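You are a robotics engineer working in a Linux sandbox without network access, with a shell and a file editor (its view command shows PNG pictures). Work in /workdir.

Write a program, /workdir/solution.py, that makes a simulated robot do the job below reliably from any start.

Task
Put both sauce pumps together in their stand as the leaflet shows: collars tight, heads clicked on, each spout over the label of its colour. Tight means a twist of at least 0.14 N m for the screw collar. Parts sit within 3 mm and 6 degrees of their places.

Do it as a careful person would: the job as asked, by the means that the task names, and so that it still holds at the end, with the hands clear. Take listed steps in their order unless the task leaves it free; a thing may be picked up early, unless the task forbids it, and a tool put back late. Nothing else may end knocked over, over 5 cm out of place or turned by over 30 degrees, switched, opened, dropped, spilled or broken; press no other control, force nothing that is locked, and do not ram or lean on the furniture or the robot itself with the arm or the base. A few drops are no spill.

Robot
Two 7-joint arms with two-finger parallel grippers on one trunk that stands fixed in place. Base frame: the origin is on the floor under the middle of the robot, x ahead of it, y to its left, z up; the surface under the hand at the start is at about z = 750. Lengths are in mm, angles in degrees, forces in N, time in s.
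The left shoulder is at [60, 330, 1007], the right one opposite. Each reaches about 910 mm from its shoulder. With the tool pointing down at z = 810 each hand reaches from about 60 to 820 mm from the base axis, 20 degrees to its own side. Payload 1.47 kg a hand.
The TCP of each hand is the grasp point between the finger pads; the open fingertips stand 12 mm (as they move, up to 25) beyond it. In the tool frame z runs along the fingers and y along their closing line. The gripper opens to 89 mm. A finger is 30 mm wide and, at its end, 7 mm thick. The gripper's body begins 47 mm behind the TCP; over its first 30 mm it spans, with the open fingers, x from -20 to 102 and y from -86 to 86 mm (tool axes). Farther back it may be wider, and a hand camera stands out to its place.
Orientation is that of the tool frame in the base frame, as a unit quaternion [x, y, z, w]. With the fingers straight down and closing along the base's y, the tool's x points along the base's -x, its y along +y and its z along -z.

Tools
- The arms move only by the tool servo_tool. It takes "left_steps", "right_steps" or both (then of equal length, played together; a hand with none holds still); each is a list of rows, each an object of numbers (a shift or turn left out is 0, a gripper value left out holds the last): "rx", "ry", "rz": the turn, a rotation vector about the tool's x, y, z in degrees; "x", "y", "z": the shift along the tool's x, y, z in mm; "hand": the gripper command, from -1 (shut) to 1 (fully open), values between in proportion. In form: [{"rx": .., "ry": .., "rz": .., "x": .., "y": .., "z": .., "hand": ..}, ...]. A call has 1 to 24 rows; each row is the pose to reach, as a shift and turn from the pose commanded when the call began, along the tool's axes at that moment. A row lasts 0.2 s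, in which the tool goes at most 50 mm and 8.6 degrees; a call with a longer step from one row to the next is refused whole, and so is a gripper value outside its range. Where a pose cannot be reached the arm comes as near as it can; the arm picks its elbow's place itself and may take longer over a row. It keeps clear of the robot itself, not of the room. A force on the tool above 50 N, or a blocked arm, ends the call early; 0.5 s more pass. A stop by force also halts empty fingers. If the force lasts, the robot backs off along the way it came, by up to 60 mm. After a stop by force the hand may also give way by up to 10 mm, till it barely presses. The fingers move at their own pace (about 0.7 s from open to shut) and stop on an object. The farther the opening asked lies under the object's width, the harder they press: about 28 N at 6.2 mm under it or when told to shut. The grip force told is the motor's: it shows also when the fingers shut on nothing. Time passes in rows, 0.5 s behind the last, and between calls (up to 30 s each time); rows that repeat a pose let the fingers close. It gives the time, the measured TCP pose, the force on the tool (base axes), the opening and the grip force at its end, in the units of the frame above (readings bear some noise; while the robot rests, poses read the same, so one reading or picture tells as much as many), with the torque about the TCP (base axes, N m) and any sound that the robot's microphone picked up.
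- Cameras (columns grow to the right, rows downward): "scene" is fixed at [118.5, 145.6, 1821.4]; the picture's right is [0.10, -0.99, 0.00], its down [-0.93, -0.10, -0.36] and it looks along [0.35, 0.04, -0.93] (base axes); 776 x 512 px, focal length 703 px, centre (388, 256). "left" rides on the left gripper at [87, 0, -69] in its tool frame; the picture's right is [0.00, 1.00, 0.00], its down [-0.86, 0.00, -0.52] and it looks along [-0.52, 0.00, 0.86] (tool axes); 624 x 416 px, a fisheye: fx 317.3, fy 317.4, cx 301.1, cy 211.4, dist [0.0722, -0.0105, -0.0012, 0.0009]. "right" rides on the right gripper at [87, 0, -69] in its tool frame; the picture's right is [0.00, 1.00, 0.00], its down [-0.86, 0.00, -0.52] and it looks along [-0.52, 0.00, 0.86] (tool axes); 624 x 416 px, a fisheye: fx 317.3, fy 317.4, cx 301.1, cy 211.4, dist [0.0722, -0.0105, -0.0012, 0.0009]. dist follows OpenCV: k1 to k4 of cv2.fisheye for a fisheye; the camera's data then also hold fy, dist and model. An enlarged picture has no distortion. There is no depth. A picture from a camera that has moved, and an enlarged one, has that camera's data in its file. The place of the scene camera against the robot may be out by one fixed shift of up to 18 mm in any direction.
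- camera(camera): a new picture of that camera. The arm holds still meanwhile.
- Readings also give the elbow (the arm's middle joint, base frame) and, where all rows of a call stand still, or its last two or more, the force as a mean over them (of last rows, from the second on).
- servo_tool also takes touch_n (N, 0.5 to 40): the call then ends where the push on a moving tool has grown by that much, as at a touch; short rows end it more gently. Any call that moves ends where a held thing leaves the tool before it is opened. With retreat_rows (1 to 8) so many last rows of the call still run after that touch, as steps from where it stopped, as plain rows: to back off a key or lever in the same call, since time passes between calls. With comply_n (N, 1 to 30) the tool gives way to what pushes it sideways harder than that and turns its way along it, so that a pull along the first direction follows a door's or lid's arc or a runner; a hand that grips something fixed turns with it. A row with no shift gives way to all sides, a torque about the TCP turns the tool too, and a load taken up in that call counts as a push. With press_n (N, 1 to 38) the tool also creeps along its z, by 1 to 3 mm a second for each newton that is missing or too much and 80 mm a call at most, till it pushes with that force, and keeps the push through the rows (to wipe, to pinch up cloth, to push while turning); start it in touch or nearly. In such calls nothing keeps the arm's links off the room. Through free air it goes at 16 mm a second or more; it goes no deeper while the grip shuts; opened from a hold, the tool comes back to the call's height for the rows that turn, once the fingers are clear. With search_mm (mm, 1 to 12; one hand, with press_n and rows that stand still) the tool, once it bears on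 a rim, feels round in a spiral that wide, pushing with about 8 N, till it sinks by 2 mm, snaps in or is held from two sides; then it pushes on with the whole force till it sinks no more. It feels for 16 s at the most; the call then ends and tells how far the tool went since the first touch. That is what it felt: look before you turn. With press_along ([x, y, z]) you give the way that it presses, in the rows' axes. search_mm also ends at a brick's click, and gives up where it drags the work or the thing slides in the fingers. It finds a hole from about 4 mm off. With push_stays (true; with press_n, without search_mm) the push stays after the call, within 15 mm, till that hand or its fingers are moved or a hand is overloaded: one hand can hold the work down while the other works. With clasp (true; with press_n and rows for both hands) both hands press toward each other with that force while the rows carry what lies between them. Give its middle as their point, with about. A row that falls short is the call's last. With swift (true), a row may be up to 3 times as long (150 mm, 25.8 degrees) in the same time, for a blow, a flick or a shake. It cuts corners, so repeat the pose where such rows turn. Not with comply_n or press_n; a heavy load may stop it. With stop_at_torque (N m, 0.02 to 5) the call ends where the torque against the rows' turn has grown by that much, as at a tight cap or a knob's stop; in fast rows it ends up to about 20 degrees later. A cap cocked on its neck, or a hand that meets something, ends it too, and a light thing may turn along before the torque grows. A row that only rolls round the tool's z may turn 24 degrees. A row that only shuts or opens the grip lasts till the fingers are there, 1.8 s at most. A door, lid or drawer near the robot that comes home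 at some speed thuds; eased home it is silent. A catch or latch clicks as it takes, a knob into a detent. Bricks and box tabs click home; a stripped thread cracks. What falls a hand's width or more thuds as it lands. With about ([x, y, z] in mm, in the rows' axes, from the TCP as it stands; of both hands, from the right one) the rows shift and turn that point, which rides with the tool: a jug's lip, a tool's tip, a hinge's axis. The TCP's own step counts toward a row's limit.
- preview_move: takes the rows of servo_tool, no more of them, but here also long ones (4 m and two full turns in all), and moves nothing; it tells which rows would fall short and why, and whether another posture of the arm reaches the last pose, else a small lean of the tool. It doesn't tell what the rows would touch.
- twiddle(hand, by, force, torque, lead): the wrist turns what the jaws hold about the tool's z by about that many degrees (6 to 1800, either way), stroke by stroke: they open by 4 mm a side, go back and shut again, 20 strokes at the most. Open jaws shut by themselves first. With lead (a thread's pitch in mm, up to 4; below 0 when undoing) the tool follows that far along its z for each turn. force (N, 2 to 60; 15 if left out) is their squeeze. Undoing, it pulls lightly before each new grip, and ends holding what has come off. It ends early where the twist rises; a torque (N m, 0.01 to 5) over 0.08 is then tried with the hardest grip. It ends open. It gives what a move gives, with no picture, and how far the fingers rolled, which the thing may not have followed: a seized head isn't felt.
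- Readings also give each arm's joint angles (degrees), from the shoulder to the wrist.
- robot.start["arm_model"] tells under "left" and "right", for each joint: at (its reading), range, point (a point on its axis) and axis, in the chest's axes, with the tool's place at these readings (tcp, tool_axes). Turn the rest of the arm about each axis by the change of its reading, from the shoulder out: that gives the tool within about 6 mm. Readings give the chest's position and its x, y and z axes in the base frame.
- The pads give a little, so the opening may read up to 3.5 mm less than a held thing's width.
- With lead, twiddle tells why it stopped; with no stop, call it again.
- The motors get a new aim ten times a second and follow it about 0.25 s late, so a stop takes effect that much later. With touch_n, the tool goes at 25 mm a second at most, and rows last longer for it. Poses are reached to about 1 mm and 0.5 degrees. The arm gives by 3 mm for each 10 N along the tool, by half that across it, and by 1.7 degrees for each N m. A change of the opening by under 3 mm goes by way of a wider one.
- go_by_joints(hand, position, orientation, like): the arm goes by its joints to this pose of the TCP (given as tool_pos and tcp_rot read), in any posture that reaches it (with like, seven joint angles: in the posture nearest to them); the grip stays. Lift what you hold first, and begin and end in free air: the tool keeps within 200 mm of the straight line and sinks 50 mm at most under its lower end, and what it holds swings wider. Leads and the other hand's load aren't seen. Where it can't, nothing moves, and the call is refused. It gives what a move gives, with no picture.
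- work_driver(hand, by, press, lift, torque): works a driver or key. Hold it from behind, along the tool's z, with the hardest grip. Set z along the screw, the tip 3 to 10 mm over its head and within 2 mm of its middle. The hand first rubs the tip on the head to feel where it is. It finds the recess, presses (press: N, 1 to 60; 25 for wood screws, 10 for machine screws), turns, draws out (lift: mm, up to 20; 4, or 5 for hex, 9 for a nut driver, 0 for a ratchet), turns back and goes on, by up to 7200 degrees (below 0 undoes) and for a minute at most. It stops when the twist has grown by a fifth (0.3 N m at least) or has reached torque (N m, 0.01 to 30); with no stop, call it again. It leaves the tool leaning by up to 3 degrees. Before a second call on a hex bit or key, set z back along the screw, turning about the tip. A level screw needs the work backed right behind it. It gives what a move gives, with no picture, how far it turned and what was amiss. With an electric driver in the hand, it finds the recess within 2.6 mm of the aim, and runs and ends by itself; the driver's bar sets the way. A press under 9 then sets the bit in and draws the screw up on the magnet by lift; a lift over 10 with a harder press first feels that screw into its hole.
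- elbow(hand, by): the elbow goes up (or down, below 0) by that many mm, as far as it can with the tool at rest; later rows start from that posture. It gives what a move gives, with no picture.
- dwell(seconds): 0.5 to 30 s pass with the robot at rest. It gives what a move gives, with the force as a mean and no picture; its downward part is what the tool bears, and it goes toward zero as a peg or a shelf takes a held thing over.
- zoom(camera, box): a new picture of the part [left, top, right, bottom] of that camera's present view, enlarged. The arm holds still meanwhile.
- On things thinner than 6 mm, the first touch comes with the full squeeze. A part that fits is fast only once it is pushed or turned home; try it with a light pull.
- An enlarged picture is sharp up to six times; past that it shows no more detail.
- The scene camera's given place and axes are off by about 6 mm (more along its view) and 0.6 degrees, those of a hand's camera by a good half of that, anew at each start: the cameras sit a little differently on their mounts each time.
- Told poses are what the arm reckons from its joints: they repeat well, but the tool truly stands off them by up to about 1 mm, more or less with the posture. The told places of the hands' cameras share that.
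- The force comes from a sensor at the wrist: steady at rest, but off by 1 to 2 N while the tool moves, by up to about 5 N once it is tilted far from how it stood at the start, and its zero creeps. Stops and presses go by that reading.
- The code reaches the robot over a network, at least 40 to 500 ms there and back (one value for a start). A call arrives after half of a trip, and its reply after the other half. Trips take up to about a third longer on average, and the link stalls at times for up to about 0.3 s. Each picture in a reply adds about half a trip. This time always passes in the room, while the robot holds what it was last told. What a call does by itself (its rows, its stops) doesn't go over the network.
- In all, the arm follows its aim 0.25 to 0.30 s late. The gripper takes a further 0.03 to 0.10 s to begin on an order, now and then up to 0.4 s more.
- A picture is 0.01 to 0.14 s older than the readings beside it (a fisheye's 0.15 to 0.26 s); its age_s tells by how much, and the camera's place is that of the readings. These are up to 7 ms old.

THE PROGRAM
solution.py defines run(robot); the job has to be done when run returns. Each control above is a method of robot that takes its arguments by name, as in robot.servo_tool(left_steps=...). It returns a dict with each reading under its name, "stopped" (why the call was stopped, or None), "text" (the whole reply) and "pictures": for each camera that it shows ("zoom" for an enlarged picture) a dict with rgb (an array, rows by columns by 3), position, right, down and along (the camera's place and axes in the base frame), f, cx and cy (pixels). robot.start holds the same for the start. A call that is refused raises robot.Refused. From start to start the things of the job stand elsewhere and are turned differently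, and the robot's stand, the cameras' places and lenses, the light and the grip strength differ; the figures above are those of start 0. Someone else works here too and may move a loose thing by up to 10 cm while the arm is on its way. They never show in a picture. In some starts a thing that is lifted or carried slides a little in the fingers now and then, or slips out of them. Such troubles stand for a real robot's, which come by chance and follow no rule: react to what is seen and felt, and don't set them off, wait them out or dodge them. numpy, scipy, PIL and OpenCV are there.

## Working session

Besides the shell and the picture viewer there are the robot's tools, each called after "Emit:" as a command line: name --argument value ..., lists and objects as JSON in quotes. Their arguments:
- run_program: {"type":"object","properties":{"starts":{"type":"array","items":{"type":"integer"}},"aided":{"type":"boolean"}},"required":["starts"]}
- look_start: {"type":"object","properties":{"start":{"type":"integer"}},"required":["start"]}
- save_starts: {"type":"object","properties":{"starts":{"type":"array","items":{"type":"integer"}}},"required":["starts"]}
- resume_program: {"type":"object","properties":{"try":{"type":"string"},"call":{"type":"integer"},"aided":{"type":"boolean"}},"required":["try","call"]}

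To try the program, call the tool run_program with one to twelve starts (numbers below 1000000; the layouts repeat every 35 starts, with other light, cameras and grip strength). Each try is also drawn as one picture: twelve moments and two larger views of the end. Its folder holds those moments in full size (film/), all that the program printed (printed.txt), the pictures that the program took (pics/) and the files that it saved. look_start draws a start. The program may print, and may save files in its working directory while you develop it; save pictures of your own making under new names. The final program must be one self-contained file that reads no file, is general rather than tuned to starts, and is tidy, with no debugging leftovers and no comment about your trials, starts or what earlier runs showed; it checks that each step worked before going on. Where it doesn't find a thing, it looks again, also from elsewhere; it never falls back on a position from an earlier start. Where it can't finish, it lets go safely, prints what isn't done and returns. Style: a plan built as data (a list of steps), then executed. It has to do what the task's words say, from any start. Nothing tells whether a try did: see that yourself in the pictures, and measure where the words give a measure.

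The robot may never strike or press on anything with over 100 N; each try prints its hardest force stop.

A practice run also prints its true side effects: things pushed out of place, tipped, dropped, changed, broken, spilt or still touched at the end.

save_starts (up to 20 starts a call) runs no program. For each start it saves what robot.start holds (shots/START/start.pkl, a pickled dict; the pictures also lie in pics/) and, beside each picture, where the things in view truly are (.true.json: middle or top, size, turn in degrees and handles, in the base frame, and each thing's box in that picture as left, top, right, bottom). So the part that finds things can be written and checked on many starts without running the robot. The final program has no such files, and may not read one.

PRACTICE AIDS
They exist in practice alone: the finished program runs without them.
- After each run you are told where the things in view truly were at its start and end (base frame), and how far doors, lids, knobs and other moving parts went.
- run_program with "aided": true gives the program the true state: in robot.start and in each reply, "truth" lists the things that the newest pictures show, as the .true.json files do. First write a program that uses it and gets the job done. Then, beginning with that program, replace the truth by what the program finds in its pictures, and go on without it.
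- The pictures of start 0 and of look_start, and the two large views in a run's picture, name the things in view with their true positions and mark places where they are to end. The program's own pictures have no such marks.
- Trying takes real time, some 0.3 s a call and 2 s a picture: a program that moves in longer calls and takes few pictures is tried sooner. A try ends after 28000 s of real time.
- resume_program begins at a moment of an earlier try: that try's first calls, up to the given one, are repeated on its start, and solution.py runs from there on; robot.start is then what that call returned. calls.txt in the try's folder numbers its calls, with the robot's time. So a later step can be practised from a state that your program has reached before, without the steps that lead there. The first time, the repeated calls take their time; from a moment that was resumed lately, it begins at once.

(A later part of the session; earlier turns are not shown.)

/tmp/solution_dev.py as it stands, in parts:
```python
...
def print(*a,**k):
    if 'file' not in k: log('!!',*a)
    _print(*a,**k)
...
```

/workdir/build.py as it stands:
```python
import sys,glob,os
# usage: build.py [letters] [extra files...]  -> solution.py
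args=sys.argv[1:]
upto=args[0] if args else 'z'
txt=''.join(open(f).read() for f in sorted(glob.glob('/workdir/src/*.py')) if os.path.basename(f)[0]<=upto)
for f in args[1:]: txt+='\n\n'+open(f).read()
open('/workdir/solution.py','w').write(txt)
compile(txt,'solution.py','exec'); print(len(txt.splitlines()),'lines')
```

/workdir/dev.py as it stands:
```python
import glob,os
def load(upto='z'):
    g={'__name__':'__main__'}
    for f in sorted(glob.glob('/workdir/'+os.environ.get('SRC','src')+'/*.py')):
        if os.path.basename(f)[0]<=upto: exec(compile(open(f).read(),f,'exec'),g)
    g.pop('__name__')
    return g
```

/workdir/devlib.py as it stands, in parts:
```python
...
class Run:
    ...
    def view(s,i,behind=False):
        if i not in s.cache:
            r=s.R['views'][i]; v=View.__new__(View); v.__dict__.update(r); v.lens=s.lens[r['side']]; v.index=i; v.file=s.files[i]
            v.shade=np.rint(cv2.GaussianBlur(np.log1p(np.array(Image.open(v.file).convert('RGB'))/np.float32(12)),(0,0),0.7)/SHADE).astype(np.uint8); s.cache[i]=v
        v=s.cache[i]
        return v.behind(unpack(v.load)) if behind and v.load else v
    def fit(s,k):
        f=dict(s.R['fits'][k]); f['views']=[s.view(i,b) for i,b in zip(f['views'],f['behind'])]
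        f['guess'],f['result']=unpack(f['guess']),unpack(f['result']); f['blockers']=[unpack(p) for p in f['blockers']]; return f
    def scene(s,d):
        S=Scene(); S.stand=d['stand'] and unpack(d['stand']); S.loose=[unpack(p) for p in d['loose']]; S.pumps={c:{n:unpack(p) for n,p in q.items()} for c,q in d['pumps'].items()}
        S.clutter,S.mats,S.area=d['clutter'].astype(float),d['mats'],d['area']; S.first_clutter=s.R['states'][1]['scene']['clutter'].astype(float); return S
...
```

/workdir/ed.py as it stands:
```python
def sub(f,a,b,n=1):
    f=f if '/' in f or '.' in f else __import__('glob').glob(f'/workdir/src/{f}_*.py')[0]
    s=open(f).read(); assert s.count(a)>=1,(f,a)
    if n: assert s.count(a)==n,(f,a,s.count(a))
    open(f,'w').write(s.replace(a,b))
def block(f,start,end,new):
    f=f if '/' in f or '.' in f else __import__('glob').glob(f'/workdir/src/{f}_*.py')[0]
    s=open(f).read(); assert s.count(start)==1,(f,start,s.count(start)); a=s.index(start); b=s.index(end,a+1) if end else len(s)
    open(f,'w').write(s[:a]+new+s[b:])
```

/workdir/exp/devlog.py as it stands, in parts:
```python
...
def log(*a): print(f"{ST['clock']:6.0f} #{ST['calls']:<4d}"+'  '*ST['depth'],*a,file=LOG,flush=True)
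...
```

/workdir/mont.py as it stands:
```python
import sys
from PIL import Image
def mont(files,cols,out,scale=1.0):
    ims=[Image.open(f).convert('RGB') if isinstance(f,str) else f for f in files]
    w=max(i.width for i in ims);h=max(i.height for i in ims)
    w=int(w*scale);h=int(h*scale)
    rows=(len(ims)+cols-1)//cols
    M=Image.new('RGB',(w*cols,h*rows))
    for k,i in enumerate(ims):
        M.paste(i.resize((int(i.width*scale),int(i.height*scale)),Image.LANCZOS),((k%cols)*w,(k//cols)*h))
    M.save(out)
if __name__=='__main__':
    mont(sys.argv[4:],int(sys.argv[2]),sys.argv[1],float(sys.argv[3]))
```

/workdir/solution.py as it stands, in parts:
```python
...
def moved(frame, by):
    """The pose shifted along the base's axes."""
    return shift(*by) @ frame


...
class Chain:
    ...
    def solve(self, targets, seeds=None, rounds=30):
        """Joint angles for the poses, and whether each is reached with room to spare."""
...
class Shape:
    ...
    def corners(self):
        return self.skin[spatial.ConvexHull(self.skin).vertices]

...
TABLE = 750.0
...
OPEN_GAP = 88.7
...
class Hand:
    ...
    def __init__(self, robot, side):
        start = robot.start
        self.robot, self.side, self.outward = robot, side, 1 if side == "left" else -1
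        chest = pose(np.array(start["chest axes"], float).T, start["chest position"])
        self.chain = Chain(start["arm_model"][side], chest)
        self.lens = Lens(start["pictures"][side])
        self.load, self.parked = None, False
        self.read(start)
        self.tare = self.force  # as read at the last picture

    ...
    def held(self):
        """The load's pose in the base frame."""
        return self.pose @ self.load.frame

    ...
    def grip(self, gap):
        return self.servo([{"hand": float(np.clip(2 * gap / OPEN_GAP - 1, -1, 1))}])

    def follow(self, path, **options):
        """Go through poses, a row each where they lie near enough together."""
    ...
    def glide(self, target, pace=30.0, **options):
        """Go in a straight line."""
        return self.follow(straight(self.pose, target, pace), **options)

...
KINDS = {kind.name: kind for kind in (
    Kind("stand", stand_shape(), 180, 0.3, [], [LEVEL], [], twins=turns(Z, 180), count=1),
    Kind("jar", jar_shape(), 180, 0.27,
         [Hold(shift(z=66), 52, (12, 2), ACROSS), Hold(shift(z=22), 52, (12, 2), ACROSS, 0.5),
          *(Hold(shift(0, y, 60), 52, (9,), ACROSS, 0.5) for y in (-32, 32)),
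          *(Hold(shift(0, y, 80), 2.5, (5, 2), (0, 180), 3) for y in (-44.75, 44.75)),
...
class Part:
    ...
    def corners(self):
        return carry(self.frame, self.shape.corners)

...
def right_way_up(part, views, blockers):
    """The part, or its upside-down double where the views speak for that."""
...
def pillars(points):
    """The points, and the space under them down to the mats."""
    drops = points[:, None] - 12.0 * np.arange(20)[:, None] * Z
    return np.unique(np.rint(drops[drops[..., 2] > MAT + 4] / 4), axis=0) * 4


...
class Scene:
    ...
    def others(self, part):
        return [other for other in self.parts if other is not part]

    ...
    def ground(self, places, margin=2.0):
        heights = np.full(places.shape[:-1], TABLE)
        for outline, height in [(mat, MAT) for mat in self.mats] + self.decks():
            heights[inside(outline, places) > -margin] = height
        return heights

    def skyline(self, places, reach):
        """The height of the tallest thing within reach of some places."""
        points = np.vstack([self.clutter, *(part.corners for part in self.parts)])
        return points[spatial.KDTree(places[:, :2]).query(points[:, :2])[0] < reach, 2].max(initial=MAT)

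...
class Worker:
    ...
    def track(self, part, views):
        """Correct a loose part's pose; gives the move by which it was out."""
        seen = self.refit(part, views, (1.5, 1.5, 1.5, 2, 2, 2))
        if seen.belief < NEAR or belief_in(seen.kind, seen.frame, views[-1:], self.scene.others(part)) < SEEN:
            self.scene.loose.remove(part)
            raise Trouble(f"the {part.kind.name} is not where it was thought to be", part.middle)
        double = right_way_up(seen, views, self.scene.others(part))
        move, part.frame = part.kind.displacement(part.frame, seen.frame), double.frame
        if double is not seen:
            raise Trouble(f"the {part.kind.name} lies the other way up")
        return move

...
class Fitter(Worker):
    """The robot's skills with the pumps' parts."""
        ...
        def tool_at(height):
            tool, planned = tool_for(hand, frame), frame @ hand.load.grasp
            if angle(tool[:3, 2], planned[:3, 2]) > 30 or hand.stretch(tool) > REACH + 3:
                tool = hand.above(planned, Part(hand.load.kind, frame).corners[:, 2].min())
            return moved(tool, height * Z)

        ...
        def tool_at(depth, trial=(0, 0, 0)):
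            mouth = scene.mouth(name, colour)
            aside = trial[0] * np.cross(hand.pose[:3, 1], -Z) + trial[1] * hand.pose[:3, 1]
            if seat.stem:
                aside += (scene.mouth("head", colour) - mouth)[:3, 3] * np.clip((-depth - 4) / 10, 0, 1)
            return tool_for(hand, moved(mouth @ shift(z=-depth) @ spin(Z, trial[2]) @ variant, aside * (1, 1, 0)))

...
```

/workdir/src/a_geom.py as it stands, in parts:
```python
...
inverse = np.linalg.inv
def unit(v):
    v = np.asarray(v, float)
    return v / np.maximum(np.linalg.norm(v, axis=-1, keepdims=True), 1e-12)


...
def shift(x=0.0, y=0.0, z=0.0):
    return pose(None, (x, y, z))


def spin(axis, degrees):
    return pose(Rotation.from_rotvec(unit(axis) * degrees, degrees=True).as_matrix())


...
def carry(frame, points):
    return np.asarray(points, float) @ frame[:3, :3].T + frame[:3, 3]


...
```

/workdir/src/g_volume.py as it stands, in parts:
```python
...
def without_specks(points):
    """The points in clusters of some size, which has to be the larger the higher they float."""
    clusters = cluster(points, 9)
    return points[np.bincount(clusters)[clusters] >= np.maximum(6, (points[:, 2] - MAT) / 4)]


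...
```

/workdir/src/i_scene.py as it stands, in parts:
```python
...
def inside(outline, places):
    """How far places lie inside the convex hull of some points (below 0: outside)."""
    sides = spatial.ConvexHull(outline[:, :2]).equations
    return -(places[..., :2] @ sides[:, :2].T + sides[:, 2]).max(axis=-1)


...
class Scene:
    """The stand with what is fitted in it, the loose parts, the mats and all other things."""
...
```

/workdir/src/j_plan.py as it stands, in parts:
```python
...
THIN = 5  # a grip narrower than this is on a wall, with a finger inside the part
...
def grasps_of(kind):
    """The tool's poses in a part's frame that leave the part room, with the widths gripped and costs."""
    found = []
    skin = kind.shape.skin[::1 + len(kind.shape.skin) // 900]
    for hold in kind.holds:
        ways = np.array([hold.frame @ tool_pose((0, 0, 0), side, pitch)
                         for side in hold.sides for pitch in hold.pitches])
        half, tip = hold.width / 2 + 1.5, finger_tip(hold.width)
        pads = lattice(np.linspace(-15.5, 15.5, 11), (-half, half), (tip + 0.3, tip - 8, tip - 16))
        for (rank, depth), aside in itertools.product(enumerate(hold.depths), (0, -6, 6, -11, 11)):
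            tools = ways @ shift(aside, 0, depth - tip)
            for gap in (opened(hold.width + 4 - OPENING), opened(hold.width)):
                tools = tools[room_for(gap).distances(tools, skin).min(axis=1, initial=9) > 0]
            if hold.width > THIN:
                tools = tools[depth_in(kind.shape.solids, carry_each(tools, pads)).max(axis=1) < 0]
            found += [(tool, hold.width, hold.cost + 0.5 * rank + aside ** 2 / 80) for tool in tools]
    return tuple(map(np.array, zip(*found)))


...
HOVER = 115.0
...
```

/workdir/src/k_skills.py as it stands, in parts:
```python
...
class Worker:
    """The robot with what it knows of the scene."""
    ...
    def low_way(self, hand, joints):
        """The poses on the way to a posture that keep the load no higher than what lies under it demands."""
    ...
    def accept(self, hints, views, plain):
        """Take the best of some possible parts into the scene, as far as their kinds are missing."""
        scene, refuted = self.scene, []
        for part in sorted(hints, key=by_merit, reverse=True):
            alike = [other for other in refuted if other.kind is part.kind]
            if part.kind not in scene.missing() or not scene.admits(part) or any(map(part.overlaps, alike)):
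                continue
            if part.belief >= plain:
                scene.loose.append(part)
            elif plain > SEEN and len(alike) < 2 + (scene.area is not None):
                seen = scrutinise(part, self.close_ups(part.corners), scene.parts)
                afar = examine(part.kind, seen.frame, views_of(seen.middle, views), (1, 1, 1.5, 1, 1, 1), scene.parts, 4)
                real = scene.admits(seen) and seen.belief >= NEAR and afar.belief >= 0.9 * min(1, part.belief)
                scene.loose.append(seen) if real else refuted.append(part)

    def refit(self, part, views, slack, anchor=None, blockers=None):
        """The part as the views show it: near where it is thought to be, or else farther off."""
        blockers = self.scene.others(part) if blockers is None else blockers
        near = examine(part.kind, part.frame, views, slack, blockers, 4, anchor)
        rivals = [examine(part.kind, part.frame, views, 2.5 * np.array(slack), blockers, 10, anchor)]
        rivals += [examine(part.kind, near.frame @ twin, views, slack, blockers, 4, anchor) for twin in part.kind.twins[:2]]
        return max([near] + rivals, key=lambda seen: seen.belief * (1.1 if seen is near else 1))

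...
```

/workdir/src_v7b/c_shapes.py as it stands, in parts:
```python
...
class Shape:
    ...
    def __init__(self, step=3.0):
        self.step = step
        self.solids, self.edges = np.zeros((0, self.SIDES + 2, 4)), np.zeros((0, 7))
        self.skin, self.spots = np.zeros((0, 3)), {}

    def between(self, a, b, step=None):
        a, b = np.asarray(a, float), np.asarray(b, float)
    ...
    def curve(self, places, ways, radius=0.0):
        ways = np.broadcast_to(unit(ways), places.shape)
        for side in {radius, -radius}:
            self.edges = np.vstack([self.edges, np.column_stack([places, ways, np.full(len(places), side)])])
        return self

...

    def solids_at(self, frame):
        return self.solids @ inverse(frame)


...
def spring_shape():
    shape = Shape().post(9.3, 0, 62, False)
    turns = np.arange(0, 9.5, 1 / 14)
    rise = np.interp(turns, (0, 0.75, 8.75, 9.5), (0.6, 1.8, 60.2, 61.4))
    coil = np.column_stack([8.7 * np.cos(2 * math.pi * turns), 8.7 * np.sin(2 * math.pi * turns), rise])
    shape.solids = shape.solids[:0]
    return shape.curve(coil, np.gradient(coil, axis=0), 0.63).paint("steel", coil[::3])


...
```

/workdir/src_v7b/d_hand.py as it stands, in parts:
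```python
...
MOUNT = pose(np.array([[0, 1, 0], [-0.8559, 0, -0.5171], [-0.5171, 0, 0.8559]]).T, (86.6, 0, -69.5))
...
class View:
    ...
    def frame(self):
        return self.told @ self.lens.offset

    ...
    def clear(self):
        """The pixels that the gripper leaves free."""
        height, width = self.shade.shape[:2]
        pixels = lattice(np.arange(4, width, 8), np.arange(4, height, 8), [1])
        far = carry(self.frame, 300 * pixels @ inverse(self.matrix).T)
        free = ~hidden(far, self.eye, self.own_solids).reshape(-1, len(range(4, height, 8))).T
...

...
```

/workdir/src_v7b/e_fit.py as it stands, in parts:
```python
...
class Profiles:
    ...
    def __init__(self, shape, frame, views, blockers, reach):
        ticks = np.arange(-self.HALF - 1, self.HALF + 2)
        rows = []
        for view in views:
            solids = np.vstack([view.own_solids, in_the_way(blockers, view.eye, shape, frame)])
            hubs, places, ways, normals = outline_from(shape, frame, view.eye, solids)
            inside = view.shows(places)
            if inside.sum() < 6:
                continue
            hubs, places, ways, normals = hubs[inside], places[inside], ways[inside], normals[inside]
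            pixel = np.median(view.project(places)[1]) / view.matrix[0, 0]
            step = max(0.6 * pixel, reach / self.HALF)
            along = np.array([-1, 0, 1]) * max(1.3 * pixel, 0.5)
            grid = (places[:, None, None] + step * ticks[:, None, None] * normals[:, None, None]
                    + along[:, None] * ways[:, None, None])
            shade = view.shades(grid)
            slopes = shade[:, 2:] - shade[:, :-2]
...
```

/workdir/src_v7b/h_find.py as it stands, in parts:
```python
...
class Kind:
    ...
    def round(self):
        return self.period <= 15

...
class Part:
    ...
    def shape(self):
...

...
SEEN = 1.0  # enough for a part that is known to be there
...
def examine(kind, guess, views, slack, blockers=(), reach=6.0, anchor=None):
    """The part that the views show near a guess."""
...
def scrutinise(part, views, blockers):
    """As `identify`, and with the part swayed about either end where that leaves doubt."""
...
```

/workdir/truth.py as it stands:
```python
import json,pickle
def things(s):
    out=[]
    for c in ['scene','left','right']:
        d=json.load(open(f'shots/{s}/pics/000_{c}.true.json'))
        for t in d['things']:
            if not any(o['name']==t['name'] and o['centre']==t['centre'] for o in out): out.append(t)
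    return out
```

View /workdir/v/a.png

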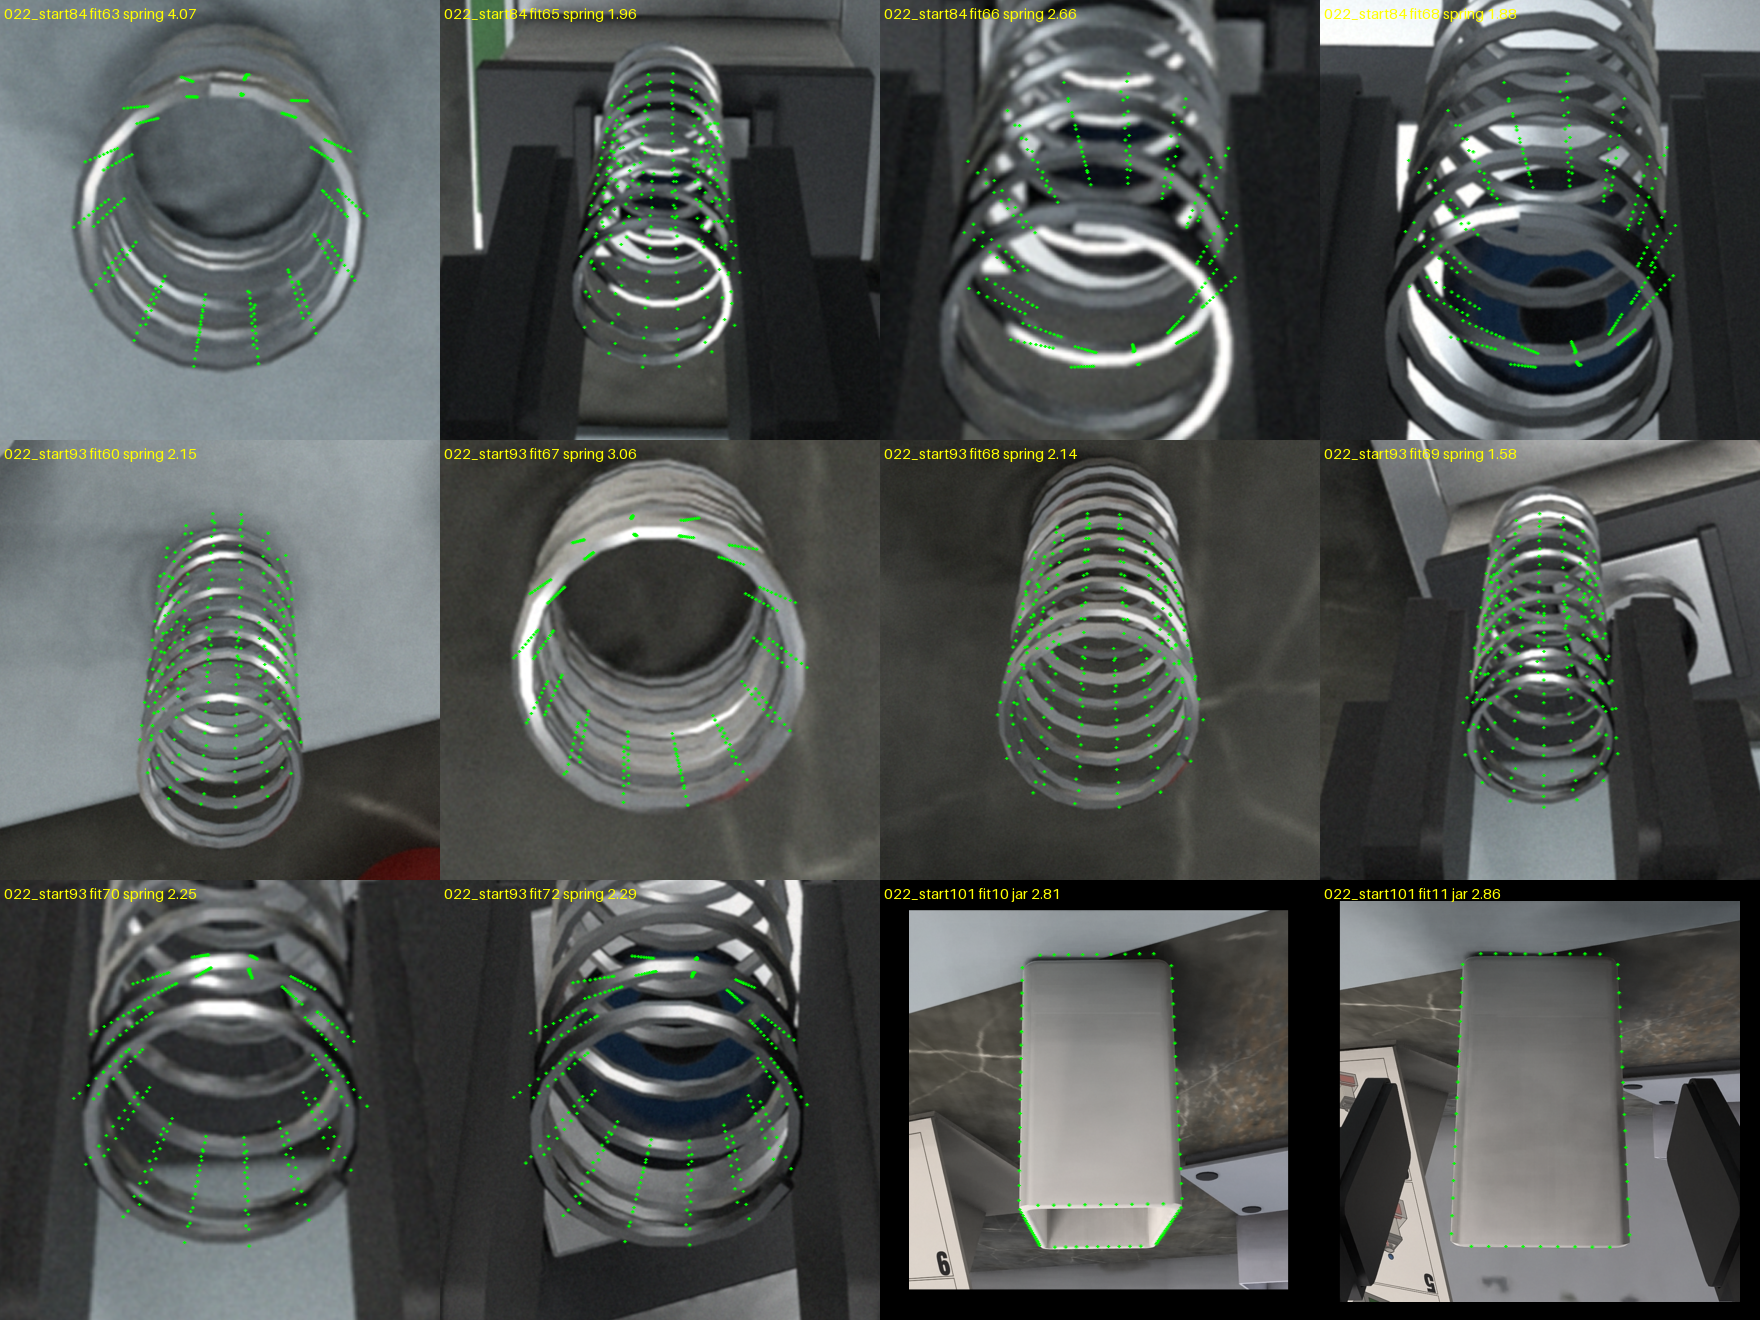

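```bash
cd /workdir && export OMP_NUM_THREADS=1 OPENBLAS_NUM_THREADS=1 && python3 - <<'E'
from ed import *
sub('c','''        self.skin, self.spots = np.zeros((0, 3)), {}
''','''        self.skin, self.spots = np.zeros((0, 3)), {}
        self.blind = 0.0  # within so many degrees of its axis a picture tells nothing of it
''')
sub('c','''    shape.solids = shape.solids[:0]
    return shape.curve(coil''','''    shape.solids, shape.blind = shape.solids[:0], 12.0
    return shape.curve(coil''')
sub('c','''    def solids_at(self, frame):''','''    def obliqueness(self, eyes):
        """How many degrees off its axis it is seen from places in its own frame."""
        return np.degrees(np.arccos(np.abs(unit(eyes - self.middle)[..., 2])))

    def solids_at(self, frame):''')
sub('e','''            if inside.sum() < 6:
''','''            if inside.sum() < 6 or shape.obliqueness(carry(inverse(frame), view.eye)) < shape.blind:
''')
sub('j','''            if hold.width > THIN:
''','''            for back in (0, 40, HOVER) if kind.shape.blind else ():
                tools = tools[kind.shape.obliqueness((tools @ shift(z=-back) @ MOUNT)[:, :3, 3]) > kind.shape.blind + 5]
            if hold.width > THIN:
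''')
sub('k','''            if part.belief >= plain:
''','''            upset = plain > SEEN and part.kind.waist and part.tilt > 60
            if part.belief >= plain and not upset:
''')
E
cat > t_spring.py <<'E'
from devlib import *
W=Worker.__new__(Worker); W.scene=Scene()
def err(p,v):
    c=[t for t in v.truth or [] if t['name']=='pump spring']
    if not c: return np.full(3,np.nan),np.nan
    t=min(c,key=lambda t:np.linalg.norm(p.middle-t['centre'])); return p.middle-t['centre'],p.tilt-min(t['tilt'],180-t['tilt'])
for run in sys.argv[1:]:
    R=Run(run)
    for k,f0 in enumerate(R.R['fits']):
        if f0['guess'][0]!='spring': continue
        f=R.fit(k); v=f['views'][-1]; old=f['result']; t0=time.time()
        if f['slack'] is None: new=scrutinise(f['guess'],f['views'],f['blockers']); tag='close'
        else: new=W.refit(f['guess'],f['views'],f['slack'],f['anchor'],f['blockers']); tag='held ' if f['held'] else 'track'
        (e0,a0),(e1,a1)=err(old,v),err(new,v); ob=old.shape.obliqueness(carry(inverse(old.frame),v.eye))
        flag='  <<<' if np.linalg.norm(e1)>3 or abs(a1)>3 else ''
        print(f'{run[2:]:12}{k:4} {tag} ob{ob:3.0f} old {old.belief:.1f} {e0.round(1)} {a0:.0f} | new {new.belief:.1f} {e1.round(1)} {a1:.0f} {time.time()-t0:.1f}s{flag}',flush=True)
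    R.cache.clear()
E
(python3 t_spring.py $(ls runs | grep 022_ | head -6) > /tmp/s1.txt &  python3 t_spring.py $(ls runs | grep 022_ | tail -6) > /tmp/s2.txt; wait); cat /tmp/s1.txt /tmp/s2.txt | tr -s ' ' | awk '{n[$3]++} /<<</{print} END{for(k in n)print k,n[k]}'
```

```text
2_start101 101 held ob 82 old 4.8 [ 0.5 -3.1 1. ] 0 | new 4.8 [ 0.5 -3.1 1. ] 0 0.1s <<<
2_start101 103 held ob 82 old 4.6 [ 0.4 -3.2 1.3] 1 | new 4.6 [ 0.4 -3.2 1.3] 1 0.1s <<<
2_start102 0 close ob 24 old 2.7 [-0.7 3.2 1.7] 1 | new 2.7 [-0.7 3.2 1.7] 1 0.3s <<<
2_start102 66 track ob 6 old 2.4 [-0.1 3.1 1.7] 2 | new 0.0 [-0.7 3.2 1.7] 1 0.0s <<<
2_start102 67 track ob 15 old 2.2 [-0.3 3.4 1.2] 3 | new 2.5 [-0.7 2.8 1.7] 4 0.1s <<<
2_start102 68 held ob 26 old 2.9 [-2.4 2.1 1.6] -1 | new 2.9 [-2.4 2.1 1.6] -1 0.1s <<<
2_start102 70 held ob 26 old 3.3 [-1.8 2.3 1.3] -1 | new 3.3 [-1.8 2.3 1.3] -1 0.1s <<<
2_start70 4 close ob 25 old 2.7 [ 0.1 2.2 -3. ] 0 | new 2.7 [ 0.1 2.2 -3. ] 0 0.3s <<<
2_start70 63 track ob 21 old 3.3 [ 0.3 1.9 -2.6] 0 | new 3.3 [ 0.3 1.9 -2.6] 0 0.1s <<<
2_start80 76 track ob 6 old 3.2 [-0.6 0.8 3.7] 1 | new 0.0 [-0.5 0.5 3.9] 2 0.0s <<<
2_start80 77 track ob 3 old 3.3 [-1.1 0.7 2.9] 0 | new 0.0 [-0.6 0.8 3.7] 1 0.0s <<<
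2_start84 64 track ob 15 old 2.9 [-2.8 -0.7 1.9] 4 | new 2.5 [-2.6 -0.4 2.6] 5 0.1s <<<
2_start84 65 held ob 22 old 2.0 [-0.5 -3.2 1.4] -2 | new 2.0 [-0.5 -3.2 1.4] -2 0.1s <<<
2_start84 66 held ob 4 old 2.7 [ 0. -12.4 -1.7] 26 | new 0.0 [ 0. -12.4 -1.7] 26 0.0s <<<
2_start84 68 held ob 4 old 1.9 [ 0.3 -9.9 -6.9] -35 | new 0.0 [ 0.2 -10.3 -7.2] -35 0.0s <<<
2_start84 79 close ob 2 old 1.1 [11.5 -7.2 70.9] 25 | new 1.3 [10.8 6.8 64.3] 15 9.7s <<<
2_start84 80 close ob 43 old 0.9 [-190.4 -422.2 -54.6] 66 | new 0.9 [-190.4 -422.2 -54.6] 66 4.8s <<<
2_start84 81 close ob 2 old 1.3 [ 219.3 -193.2 -16.9] 44 | new 0.7 [ 211.9 -171.9 -6. ] 31 6.1s <<<
2_start84 82 track ob 32 old 0.4 [ 217.4 -191. -17.8] 45 | new 0.4 [ 217.4 -191. -17.8] 45 0.1s <<<
2_start84 83 close ob 5 old 1.6 [-49.5 -84.2 15.4] 26 | new 1.6 [ -47.4 -103.2 22.1] 25 5.2s <<<
2_start84 84 close ob 65 old 1.3 [ 15.2 -56.4 -6.4] 78 | new 1.3 [ 15.2 -56.4 -6.4] 78 5.6s <<<
2_start84 85 close ob 45 old 1.6 [ -33.5 -267.8 -32. ] 22 | new 0.6 [ -20.1 -254.2 -15.9] 32 5.9s <<<
2_start84 86 close ob 3 old 0.8 [ 47.7 -398.5 -29.4] 25 | new 0.5 [ 53.2 -407.8 -25.3] 30 6.1s <<<
2_start84 87 close ob 3 old 1.9 [ 216.9 -188. -20.9] 10 | new 1.0 [ 203.5 -178.7 -20.4] 5 5.9s <<<
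2_start84 90 close ob 3 old 1.4 [ 10.3 -511.8 -18.8] 21 | new 1.0 [ 8.2 -517. -31. ] 21 5.6s <<<
2_start84 91 close ob 2 old 2.0 [ 219.8 -237.7 -29.3] 9 | new 0.8 [ 217.3 -234.9 -27.4] 14 5.9s <<<
2_start84 92 close ob 7 old 1.3 [-36.1 25. 13.2] 23 | new 1.2 [-32.7 27. 19.8] 26 5.4s <<<
2_start84 94 close ob 33 old 0.2 [-59.2 38.9 17.4] 10 | new 0.2 [-59.2 38.9 17.4] 10 0.3s <<<
2_start84 96 close ob 78 old 1.0 [ 222.1 -188.8 -5.9] 84 | new 1.0 [ 222.1 -188.8 -5.9] 84 5.9s <<<
2_start84 97 close ob 26 old 0.2 [ 216.9 -238.6 -13.7] 25 | new 0.2 [ 216.9 -238.6 -13.7] 25 0.2s <<<
2_start93 0 close ob 24 old 2.1 [-1.1 -0.8 -7.4] 1 | new 2.1 [-1.1 -0.8 -7.4] 1 0.2s <<<
2_start93 60 track ob 20 old 2.1 [-1. -0.3 -7. ] 1 | new 2.1 [-1. -0.3 -7. ] 1 0.1s <<<
2_start93 61 track ob 29 old 2.1 [-0.9 -0.1 -7.6] 0 | new 2.1 [-0.9 -0.1 -7.6] 0 0.2s <<<
2_start93 62 held ob 36 old 2.1 [-0.5 -0.3 -7.9] 1 | new 2.1 [-0.5 -0.3 -7.9] 1 0.1s <<<
2_start93 64 held ob 36 old 2.5 [-0.9 -0.2 -7.5] -1 | new 2.5 [-0.9 -0.2 -7.5] -1 0.1s <<<
2_start93 68 track ob 13 old 2.1 [-2.5 1.5 5.4] 8 | new 2.2 [-2.2 1.6 2.4] 5 0.1s <<<
2_start93 69 held ob 24 old 1.6 [0.3 0. 4.3] -7 | new 1.6 [0.3 0. 4.3] -7 0.1s <<<
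2_start93 70 held ob 4 old 2.2 [ 3.2 11.2 6.3] 16 | new 0.0 [ 3.3 11.1 6.2] 16 0.0s <<<
2_start93 72 held ob 3 old 2.3 [ 2.9 12.6 0.7] -31 | new 0.0 [ 3.2 12.9 0.6] -31 0.0s <<<
2_start95 58 track ob 19 old 3.1 [0. 1.3 5.1] 1 | new 3.1 [0. 1.3 5.1] 1 0.1s <<<
held 58
close 33
track 67
```

```bash
cd /workdir && export OMP_NUM_THREADS=1 OPENBLAS_NUM_THREADS=1 && cat > /tmp/sp2.py <<'E'
from devlib import *
for run,k in (('022_start93',0),('022_start93',60),('022_start93',62),('022_start95',58),('022_start70',4),('022_start70',63),('022_start102',0),('022_start84',1),('022_start84',0)):
    R=Run(run); f=R.fit(k); r=f['result']; t=min([t for t in f['views'][-1].truth if t['name']=='pump spring'],key=lambda t:np.linalg.norm(r.middle-t['centre']))
    out=[]
    for a in range(-480,481,60):
        p=examine(r.kind,r.frame@spin(Z,a)@shift(z=7.3*a/360),f['views'],(1,1,1,1,1,3),f['blockers'],3)
        out.append(f"{(p.middle-t['centre'])[2]:.1f}:{p.belief:.1f}")
    print(run,k,' '.join(out))
E
PYTHONPATH=. python3 /tmp/sp2.py
```

```text
Traceback (most recent call last):
  File "/tmp/sp2.py", line 1, in <module>
    from devlib import *
  File "/workdir/devlib.py", line 2, in <module>
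    globals().update(dev.load())
                     ~~~~~~~~^^
  File "/workdir/dev.py", line 5, in load
    if os.path.basename(f)[0]<=upto: exec(compile(open(f).read(),f,'exec'),g)
                                     ~~~~^^^^^^^^^^^^^^^^^^^^^^^^^^^^^^^^^^^^
  File "/workdir/src/a_geom.py", line 9, in <module>
    import cv2
ModuleNotFoundError: No module named 'cv2'
```

```bash
cd /workdir && export OMP_NUM_THREADS=1 OPENBLAS_NUM_THREADS=1 PYTHONPATH=.:$PYTHONPATH; python3 /tmp/sp2.py
```

```text
022_start93 0 -16.9:1.3 -15.7:1.3 -14.5:1.6 -13.1:1.4 -12.0:1.7 -10.9:1.8 -9.6:1.8 -8.4:1.6 -7.3:2.1 -6.0:1.9 -4.8:2.0 -3.7:2.1 -2.4:2.3 -1.2:2.3 -0.0:2.5 1.1:2.2 2.3:2.2
022_start93 60 -16.2:1.0 -15.1:1.7 -14.3:1.5 -13.1:1.7 -11.9:1.7 -10.7:1.8 -9.4:1.8 -8.2:1.9 -7.0:2.0 -5.8:2.1 -4.6:1.9 -3.3:2.0 -2.1:2.2 -0.9:2.1 0.3:2.3 1.5:2.7 2.7:2.4
022_start93 62 -17.6:1.5 -16.4:1.9 -15.2:2.0 -13.9:1.5 -12.7:2.0 -11.6:2.3 -10.3:2.1 -9.1:2.3 -7.9:2.5 -6.7:2.2 -5.4:2.5 -4.2:2.6 -3.0:2.8 -1.8:3.0 -0.5:3.3 0.6:3.4 1.8:3.3
022_start95 58 -4.2:2.6 -2.9:2.5 -2.2:2.3 -0.5:2.8 0.7:2.6 1.5:2.9 2.6:2.3 3.9:2.8 5.1:2.8 5.8:2.5 7.0:2.5 8.7:2.6 9.5:2.5 10.7:2.3 12.3:2.3 13.6:1.2 14.3:2.0
022_start70 4 -12.7:1.7 -11.4:1.9 -10.2:1.9 -9.0:1.9 -7.7:2.2 -6.6:2.2 -5.4:2.3 -4.1:2.5 -3.0:2.7 -1.8:2.6 -0.5:2.9 0.6:2.8 1.9:2.3 3.1:3.0 4.2:2.8 5.5:2.5 6.7:2.7
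022_start70 63 -12.2:2.2 -11.0:2.2 -9.8:2.3 -8.5:2.7 -7.3:2.2 -6.2:2.8 -4.9:2.4 -3.6:2.4 -2.4:3.2 -1.2:3.2 -0.1:2.8 1.1:3.1 2.4:2.8 2.9:2.7 4.7:2.6 6.0:2.9 6.6:2.6
022_start102 0 -7.9:2.8 -6.8:2.6 -5.4:2.4 -4.2:2.9 -3.2:2.9 -1.8:2.6 -0.7:2.8 0.6:2.9 1.8:2.6 2.9:2.9 4.1:2.8 5.4:2.3 6.7:2.6 7.8:2.5 9.0:2.1 10.2:2.4 11.5:2.4
022_start84 1 -7.2:2.6 -6.0:2.5 -4.8:2.7 -3.6:2.8 -2.4:2.9 -1.1:3.2 0.1:3.3 1.2:3.3 2.4:3.0 3.6:2.9 4.9:2.6 6.0:2.9 7.3:2.8 8.5:2.5 9.7:2.6 11.0:2.5 12.1:2.2
022_start84 0 -10.4:2.4 -9.2:2.3 -8.0:2.8 -6.8:2.5 -5.6:2.5 -4.3:3.1 -3.1:2.9 -2.0:2.8 -0.7:3.5 0.4:3.4 1.6:3.1 2.9:3.5 4.0:2.9 5.3:2.4 6.5:3.0 7.7:2.5 8.9:2.4
```

```bash
cd /workdir && export OMP_NUM_THREADS=1 OPENBLAS_NUM_THREADS=1 PYTHONPATH=.:$PYTHONPATH && python3 - <<'E'
from ed import *
sub('i','''    def skyline(self, places, reach):''','''    def grounded(self, part):
        """The part's pose; pictures hardly tell how far a spring is screwed along its coils, but it stands on the ground."""
        rise = self.ground(part.middle) - part.corners[:, 2].min()
        if part.kind.name != "spring" or part.tilt > 8 or abs(rise) > 10:
            return part.frame
        along = rise * np.sign(part.frame[2, 2])
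        return part.frame @ spin(Z, 360 * along / 7.3) @ shift(z=along)

    def skyline(self, places, reach):''')
sub('k','''        double = right_way_up(seen, views, self.scene.others(part))
''','''        seen.frame = self.scene.grounded(seen)
        double = right_way_up(seen, views, self.scene.others(part))
''')
E
cat > mkresume.py <<'E'
"""mkresume.py RUN "step words" [extra.py ...]: builds solution.py that goes on from that step of an earlier dev run."""
import sys,pickle,base64,zlib,subprocess,numpy as np
run,words=sys.argv[1:3]
R=pickle.load(open(f'runs/{run}/rec.pkl','rb')); k=[i for i,s in enumerate(R['states']) if words in s['step']][0]
st=pickle.load(open(f'shots/{int(run.split("start")[1])%35}/start.pkl','rb'))
lens={s:dict(d,rgb=np.zeros(d['rgb'].shape,'u1')) for s,d in R['lens'].items()}
blob=base64.b64encode(zlib.compress(pickle.dumps(dict(state=R['states'][k],first=R['states'][1]['scene']['clutter'],offsets=R['offsets'],gains=R['gains'],lens=lens,arm=st['arm_model'])))).decode()
open('/tmp/resume_part.py','w').write(f'''
import base64,zlib
RES=pickle.loads(zlib.decompress(base64.b64decode("{blob}")))
def _unpack(p): return Part(KINDS[p[0]],p[1],p[2])
_make_plan=make_plan
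def make_plan():
    plan=_make_plan(); plan=plan[[s.words for s in plan].index(RES['state']['step']):]; return plan[:globals().get('STEPS',99)]
_init=Fitter.__init__
def _resumed(f,robot):
    robot.start=dict(robot._r.dwell(seconds=0.5),arm_model=RES['arm'],pictures=RES['lens']); _init(f,robot)
    d,S=RES['state']['scene'],f.scene
    S.stand=_unpack(d['stand']); S.loose=[_unpack(p) for p in d['loose']]; S.pumps={{c:{{n:_unpack(p) for n,p in q.items()}} for c,q in d['pumps'].items()}}
    S.clutter,S.mats,S.area,S.first_clutter=pillars(without_specks(d['clutter'].astype(float))),d['mats'],d['area'],RES['first'].astype(float)
    for h,p in zip(f.hands,RES['state']['parked']): h.parked=p; h.lens.offset=RES['offsets'][h.side]; h.lens.gains=RES['gains'][h.side]; h.lens.known=True
Fitter.__init__=_resumed
''')
subprocess.run(['python3','build.py','l','exp/devlog.py','/tmp/resume_part.py',*sys.argv[3:]]); print('resume',run,'call',R['states'][k]['call'])
E
cat > exp/drop_top.py <<'E'
# development: lets go of a load at the top of its way to the seat
import random
TOP=dict(left=2)
_line_up=Fitter.line_up
def _dropping_line_up(w,h,name,colour,tool_at):
    if TOP['left'] and name in DROPKINDS and (name,colour) not in TOP:
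        TOP['left']-=1; TOP[name,colour]=1; joints=h.chain.solve(tool_at(-80))[0][0]; way=w.low_way(h,joints)
        lows=[carry(T,h.load.corners)[:,2].min() for T in way]; k=next((i for i,z in enumerate(lows) if z>TABLE+120),len(way)-1)
        h.follow(way[:k+1]); h.glide(moved(h.pose,random.uniform(20,60)*Z)@spin(Y,random.uniform(-8,8))); log('FORCED DROP',h.load.kind.name,h.held[:3,3])
        h.robot.servo_tool(**{f'{h.side}_steps':[{'hand':min(1,2*(h.load.width+10)/OPEN_GAP-1)}]}); h.robot.dwell(seconds=1); h.grip(0)
    return _line_up(w,h,name,colour,tool_at)
Fitter.line_up=_dropping_line_up
E
echo "DROPKINDS=('head',)" > /tmp/k.py
python3 mkresume.py 022_start96 "head of the red" exp/drop_top.py /tmp/k.py
```

```text
2566 lines
resume 022_start96 call 636
```

Emit:
resume_program --try "022_start96" --call 636 --aided true

```text
start 96: the program crashed; ended at 1928 s after 345 calls; force stops 0; side effects: none; picture: runs/027_start96/film.png
truly, at the start (base frame, mm): pump stand middle [571.0, 127.0, 774.0], turned 78.0 degrees; sauce jar middle [607.0, 519.0, 802.0], turned -122.0 degrees; jar lid middle [495.0, 492.0, 767.0], turned 37.0 degrees; pump barrel middle [639.0, -261.0, 811.0], turned 18.0 degrees; valve ball middle [359.0, -69.0, 757.0], turned -31.0 degrees; pump spring middle [456.0, 101.0, 781.0], turned -87.0 degrees; pump plunger middle [429.0, -339.0, 784.0], turned -178.0 degrees; sauce jar middle [647.0, 394.0, 802.0], turned -167.0 degrees; jar lid middle [429.0, 352.0, 767.0], turned -167.0 degrees; pump barrel middle [455.0, -160.0, 811.0], turned 20.0 degrees; valve ball middle [381.0, -127.0, 757.0], turned 25.0 degrees; pump spring middle [475.0, -321.0, 781.0], turned -2.0 degrees; pump plunger middle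 [523.0, -373.0, 784.0], turned 94.0 degrees; screw collar middle [629.0, -53.0, 766.0], turned 158.0 degrees; red pump head middle [418.0, 182.0, 762.0], turned -167.0 degrees; screw collar middle [546.0, -317.0, 758.0], turned 68.0 degrees
truly, at the end (base frame, mm): pump stand middle [571.0, 127.0, 774.0], turned 78.0 degrees; sauce jar middle [580.0, 172.0, 802.0], turned 78.0 degrees; jar lid middle [580.0, 171.0, 849.0], turned 78.0 degrees; pump barrel middle [561.0, 82.0, 819.0], turned 77.0 degrees; valve ball middle [561.0, 82.0, 775.0], turned 150.0 degrees; pump spring middle [561.0, 82.0, 806.0], turned -37.0 degrees; pump plunger middle [561.0, 82.0, 871.0], turned 37.0 degrees; sauce jar middle [561.0, 82.0, 802.0], turned -103.0 degrees; jar lid middle [561.0, 82.0, 849.0], turned 77.0 degrees; pump barrel middle [580.0, 171.0, 819.0], turned 77.0 degrees; valve ball middle [580.0, 171.0, 775.0], turned 18.0 degrees; pump spring middle [580.0, 171.0, 806.0], turned -37.0 degrees; pump plunger middle [580.0, 171.0, 871.0], turned 85.0 degrees; screw collar middle [580.0, 171.0, 868.0], turned -61.0 degrees; red pump head middle [584.0, 77.0, 907.0], turned 78.0 degrees; screw collar middle [561.0, 82.0, 868.0], turned 97.0 degrees
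While trying to fit the head of the red pump: the red head slipped out of the fingers.
While trying to fit the head of the red pump: the red head is not where it was thought to be.
While trying to fit the head of the green pump: the green head slipped out of the fingers.
Both pumps are put together.
Traceback (most recent call last):
  File "solution.py", line 2531, in run
    REC['lens']={s:{k:v for k,v in robot.start['pictures'][s].items()} for s in('left','right')}
                                   ~~~~~~~~~~~~~~~~~~~~~~~^^^
KeyError: 'left'
```

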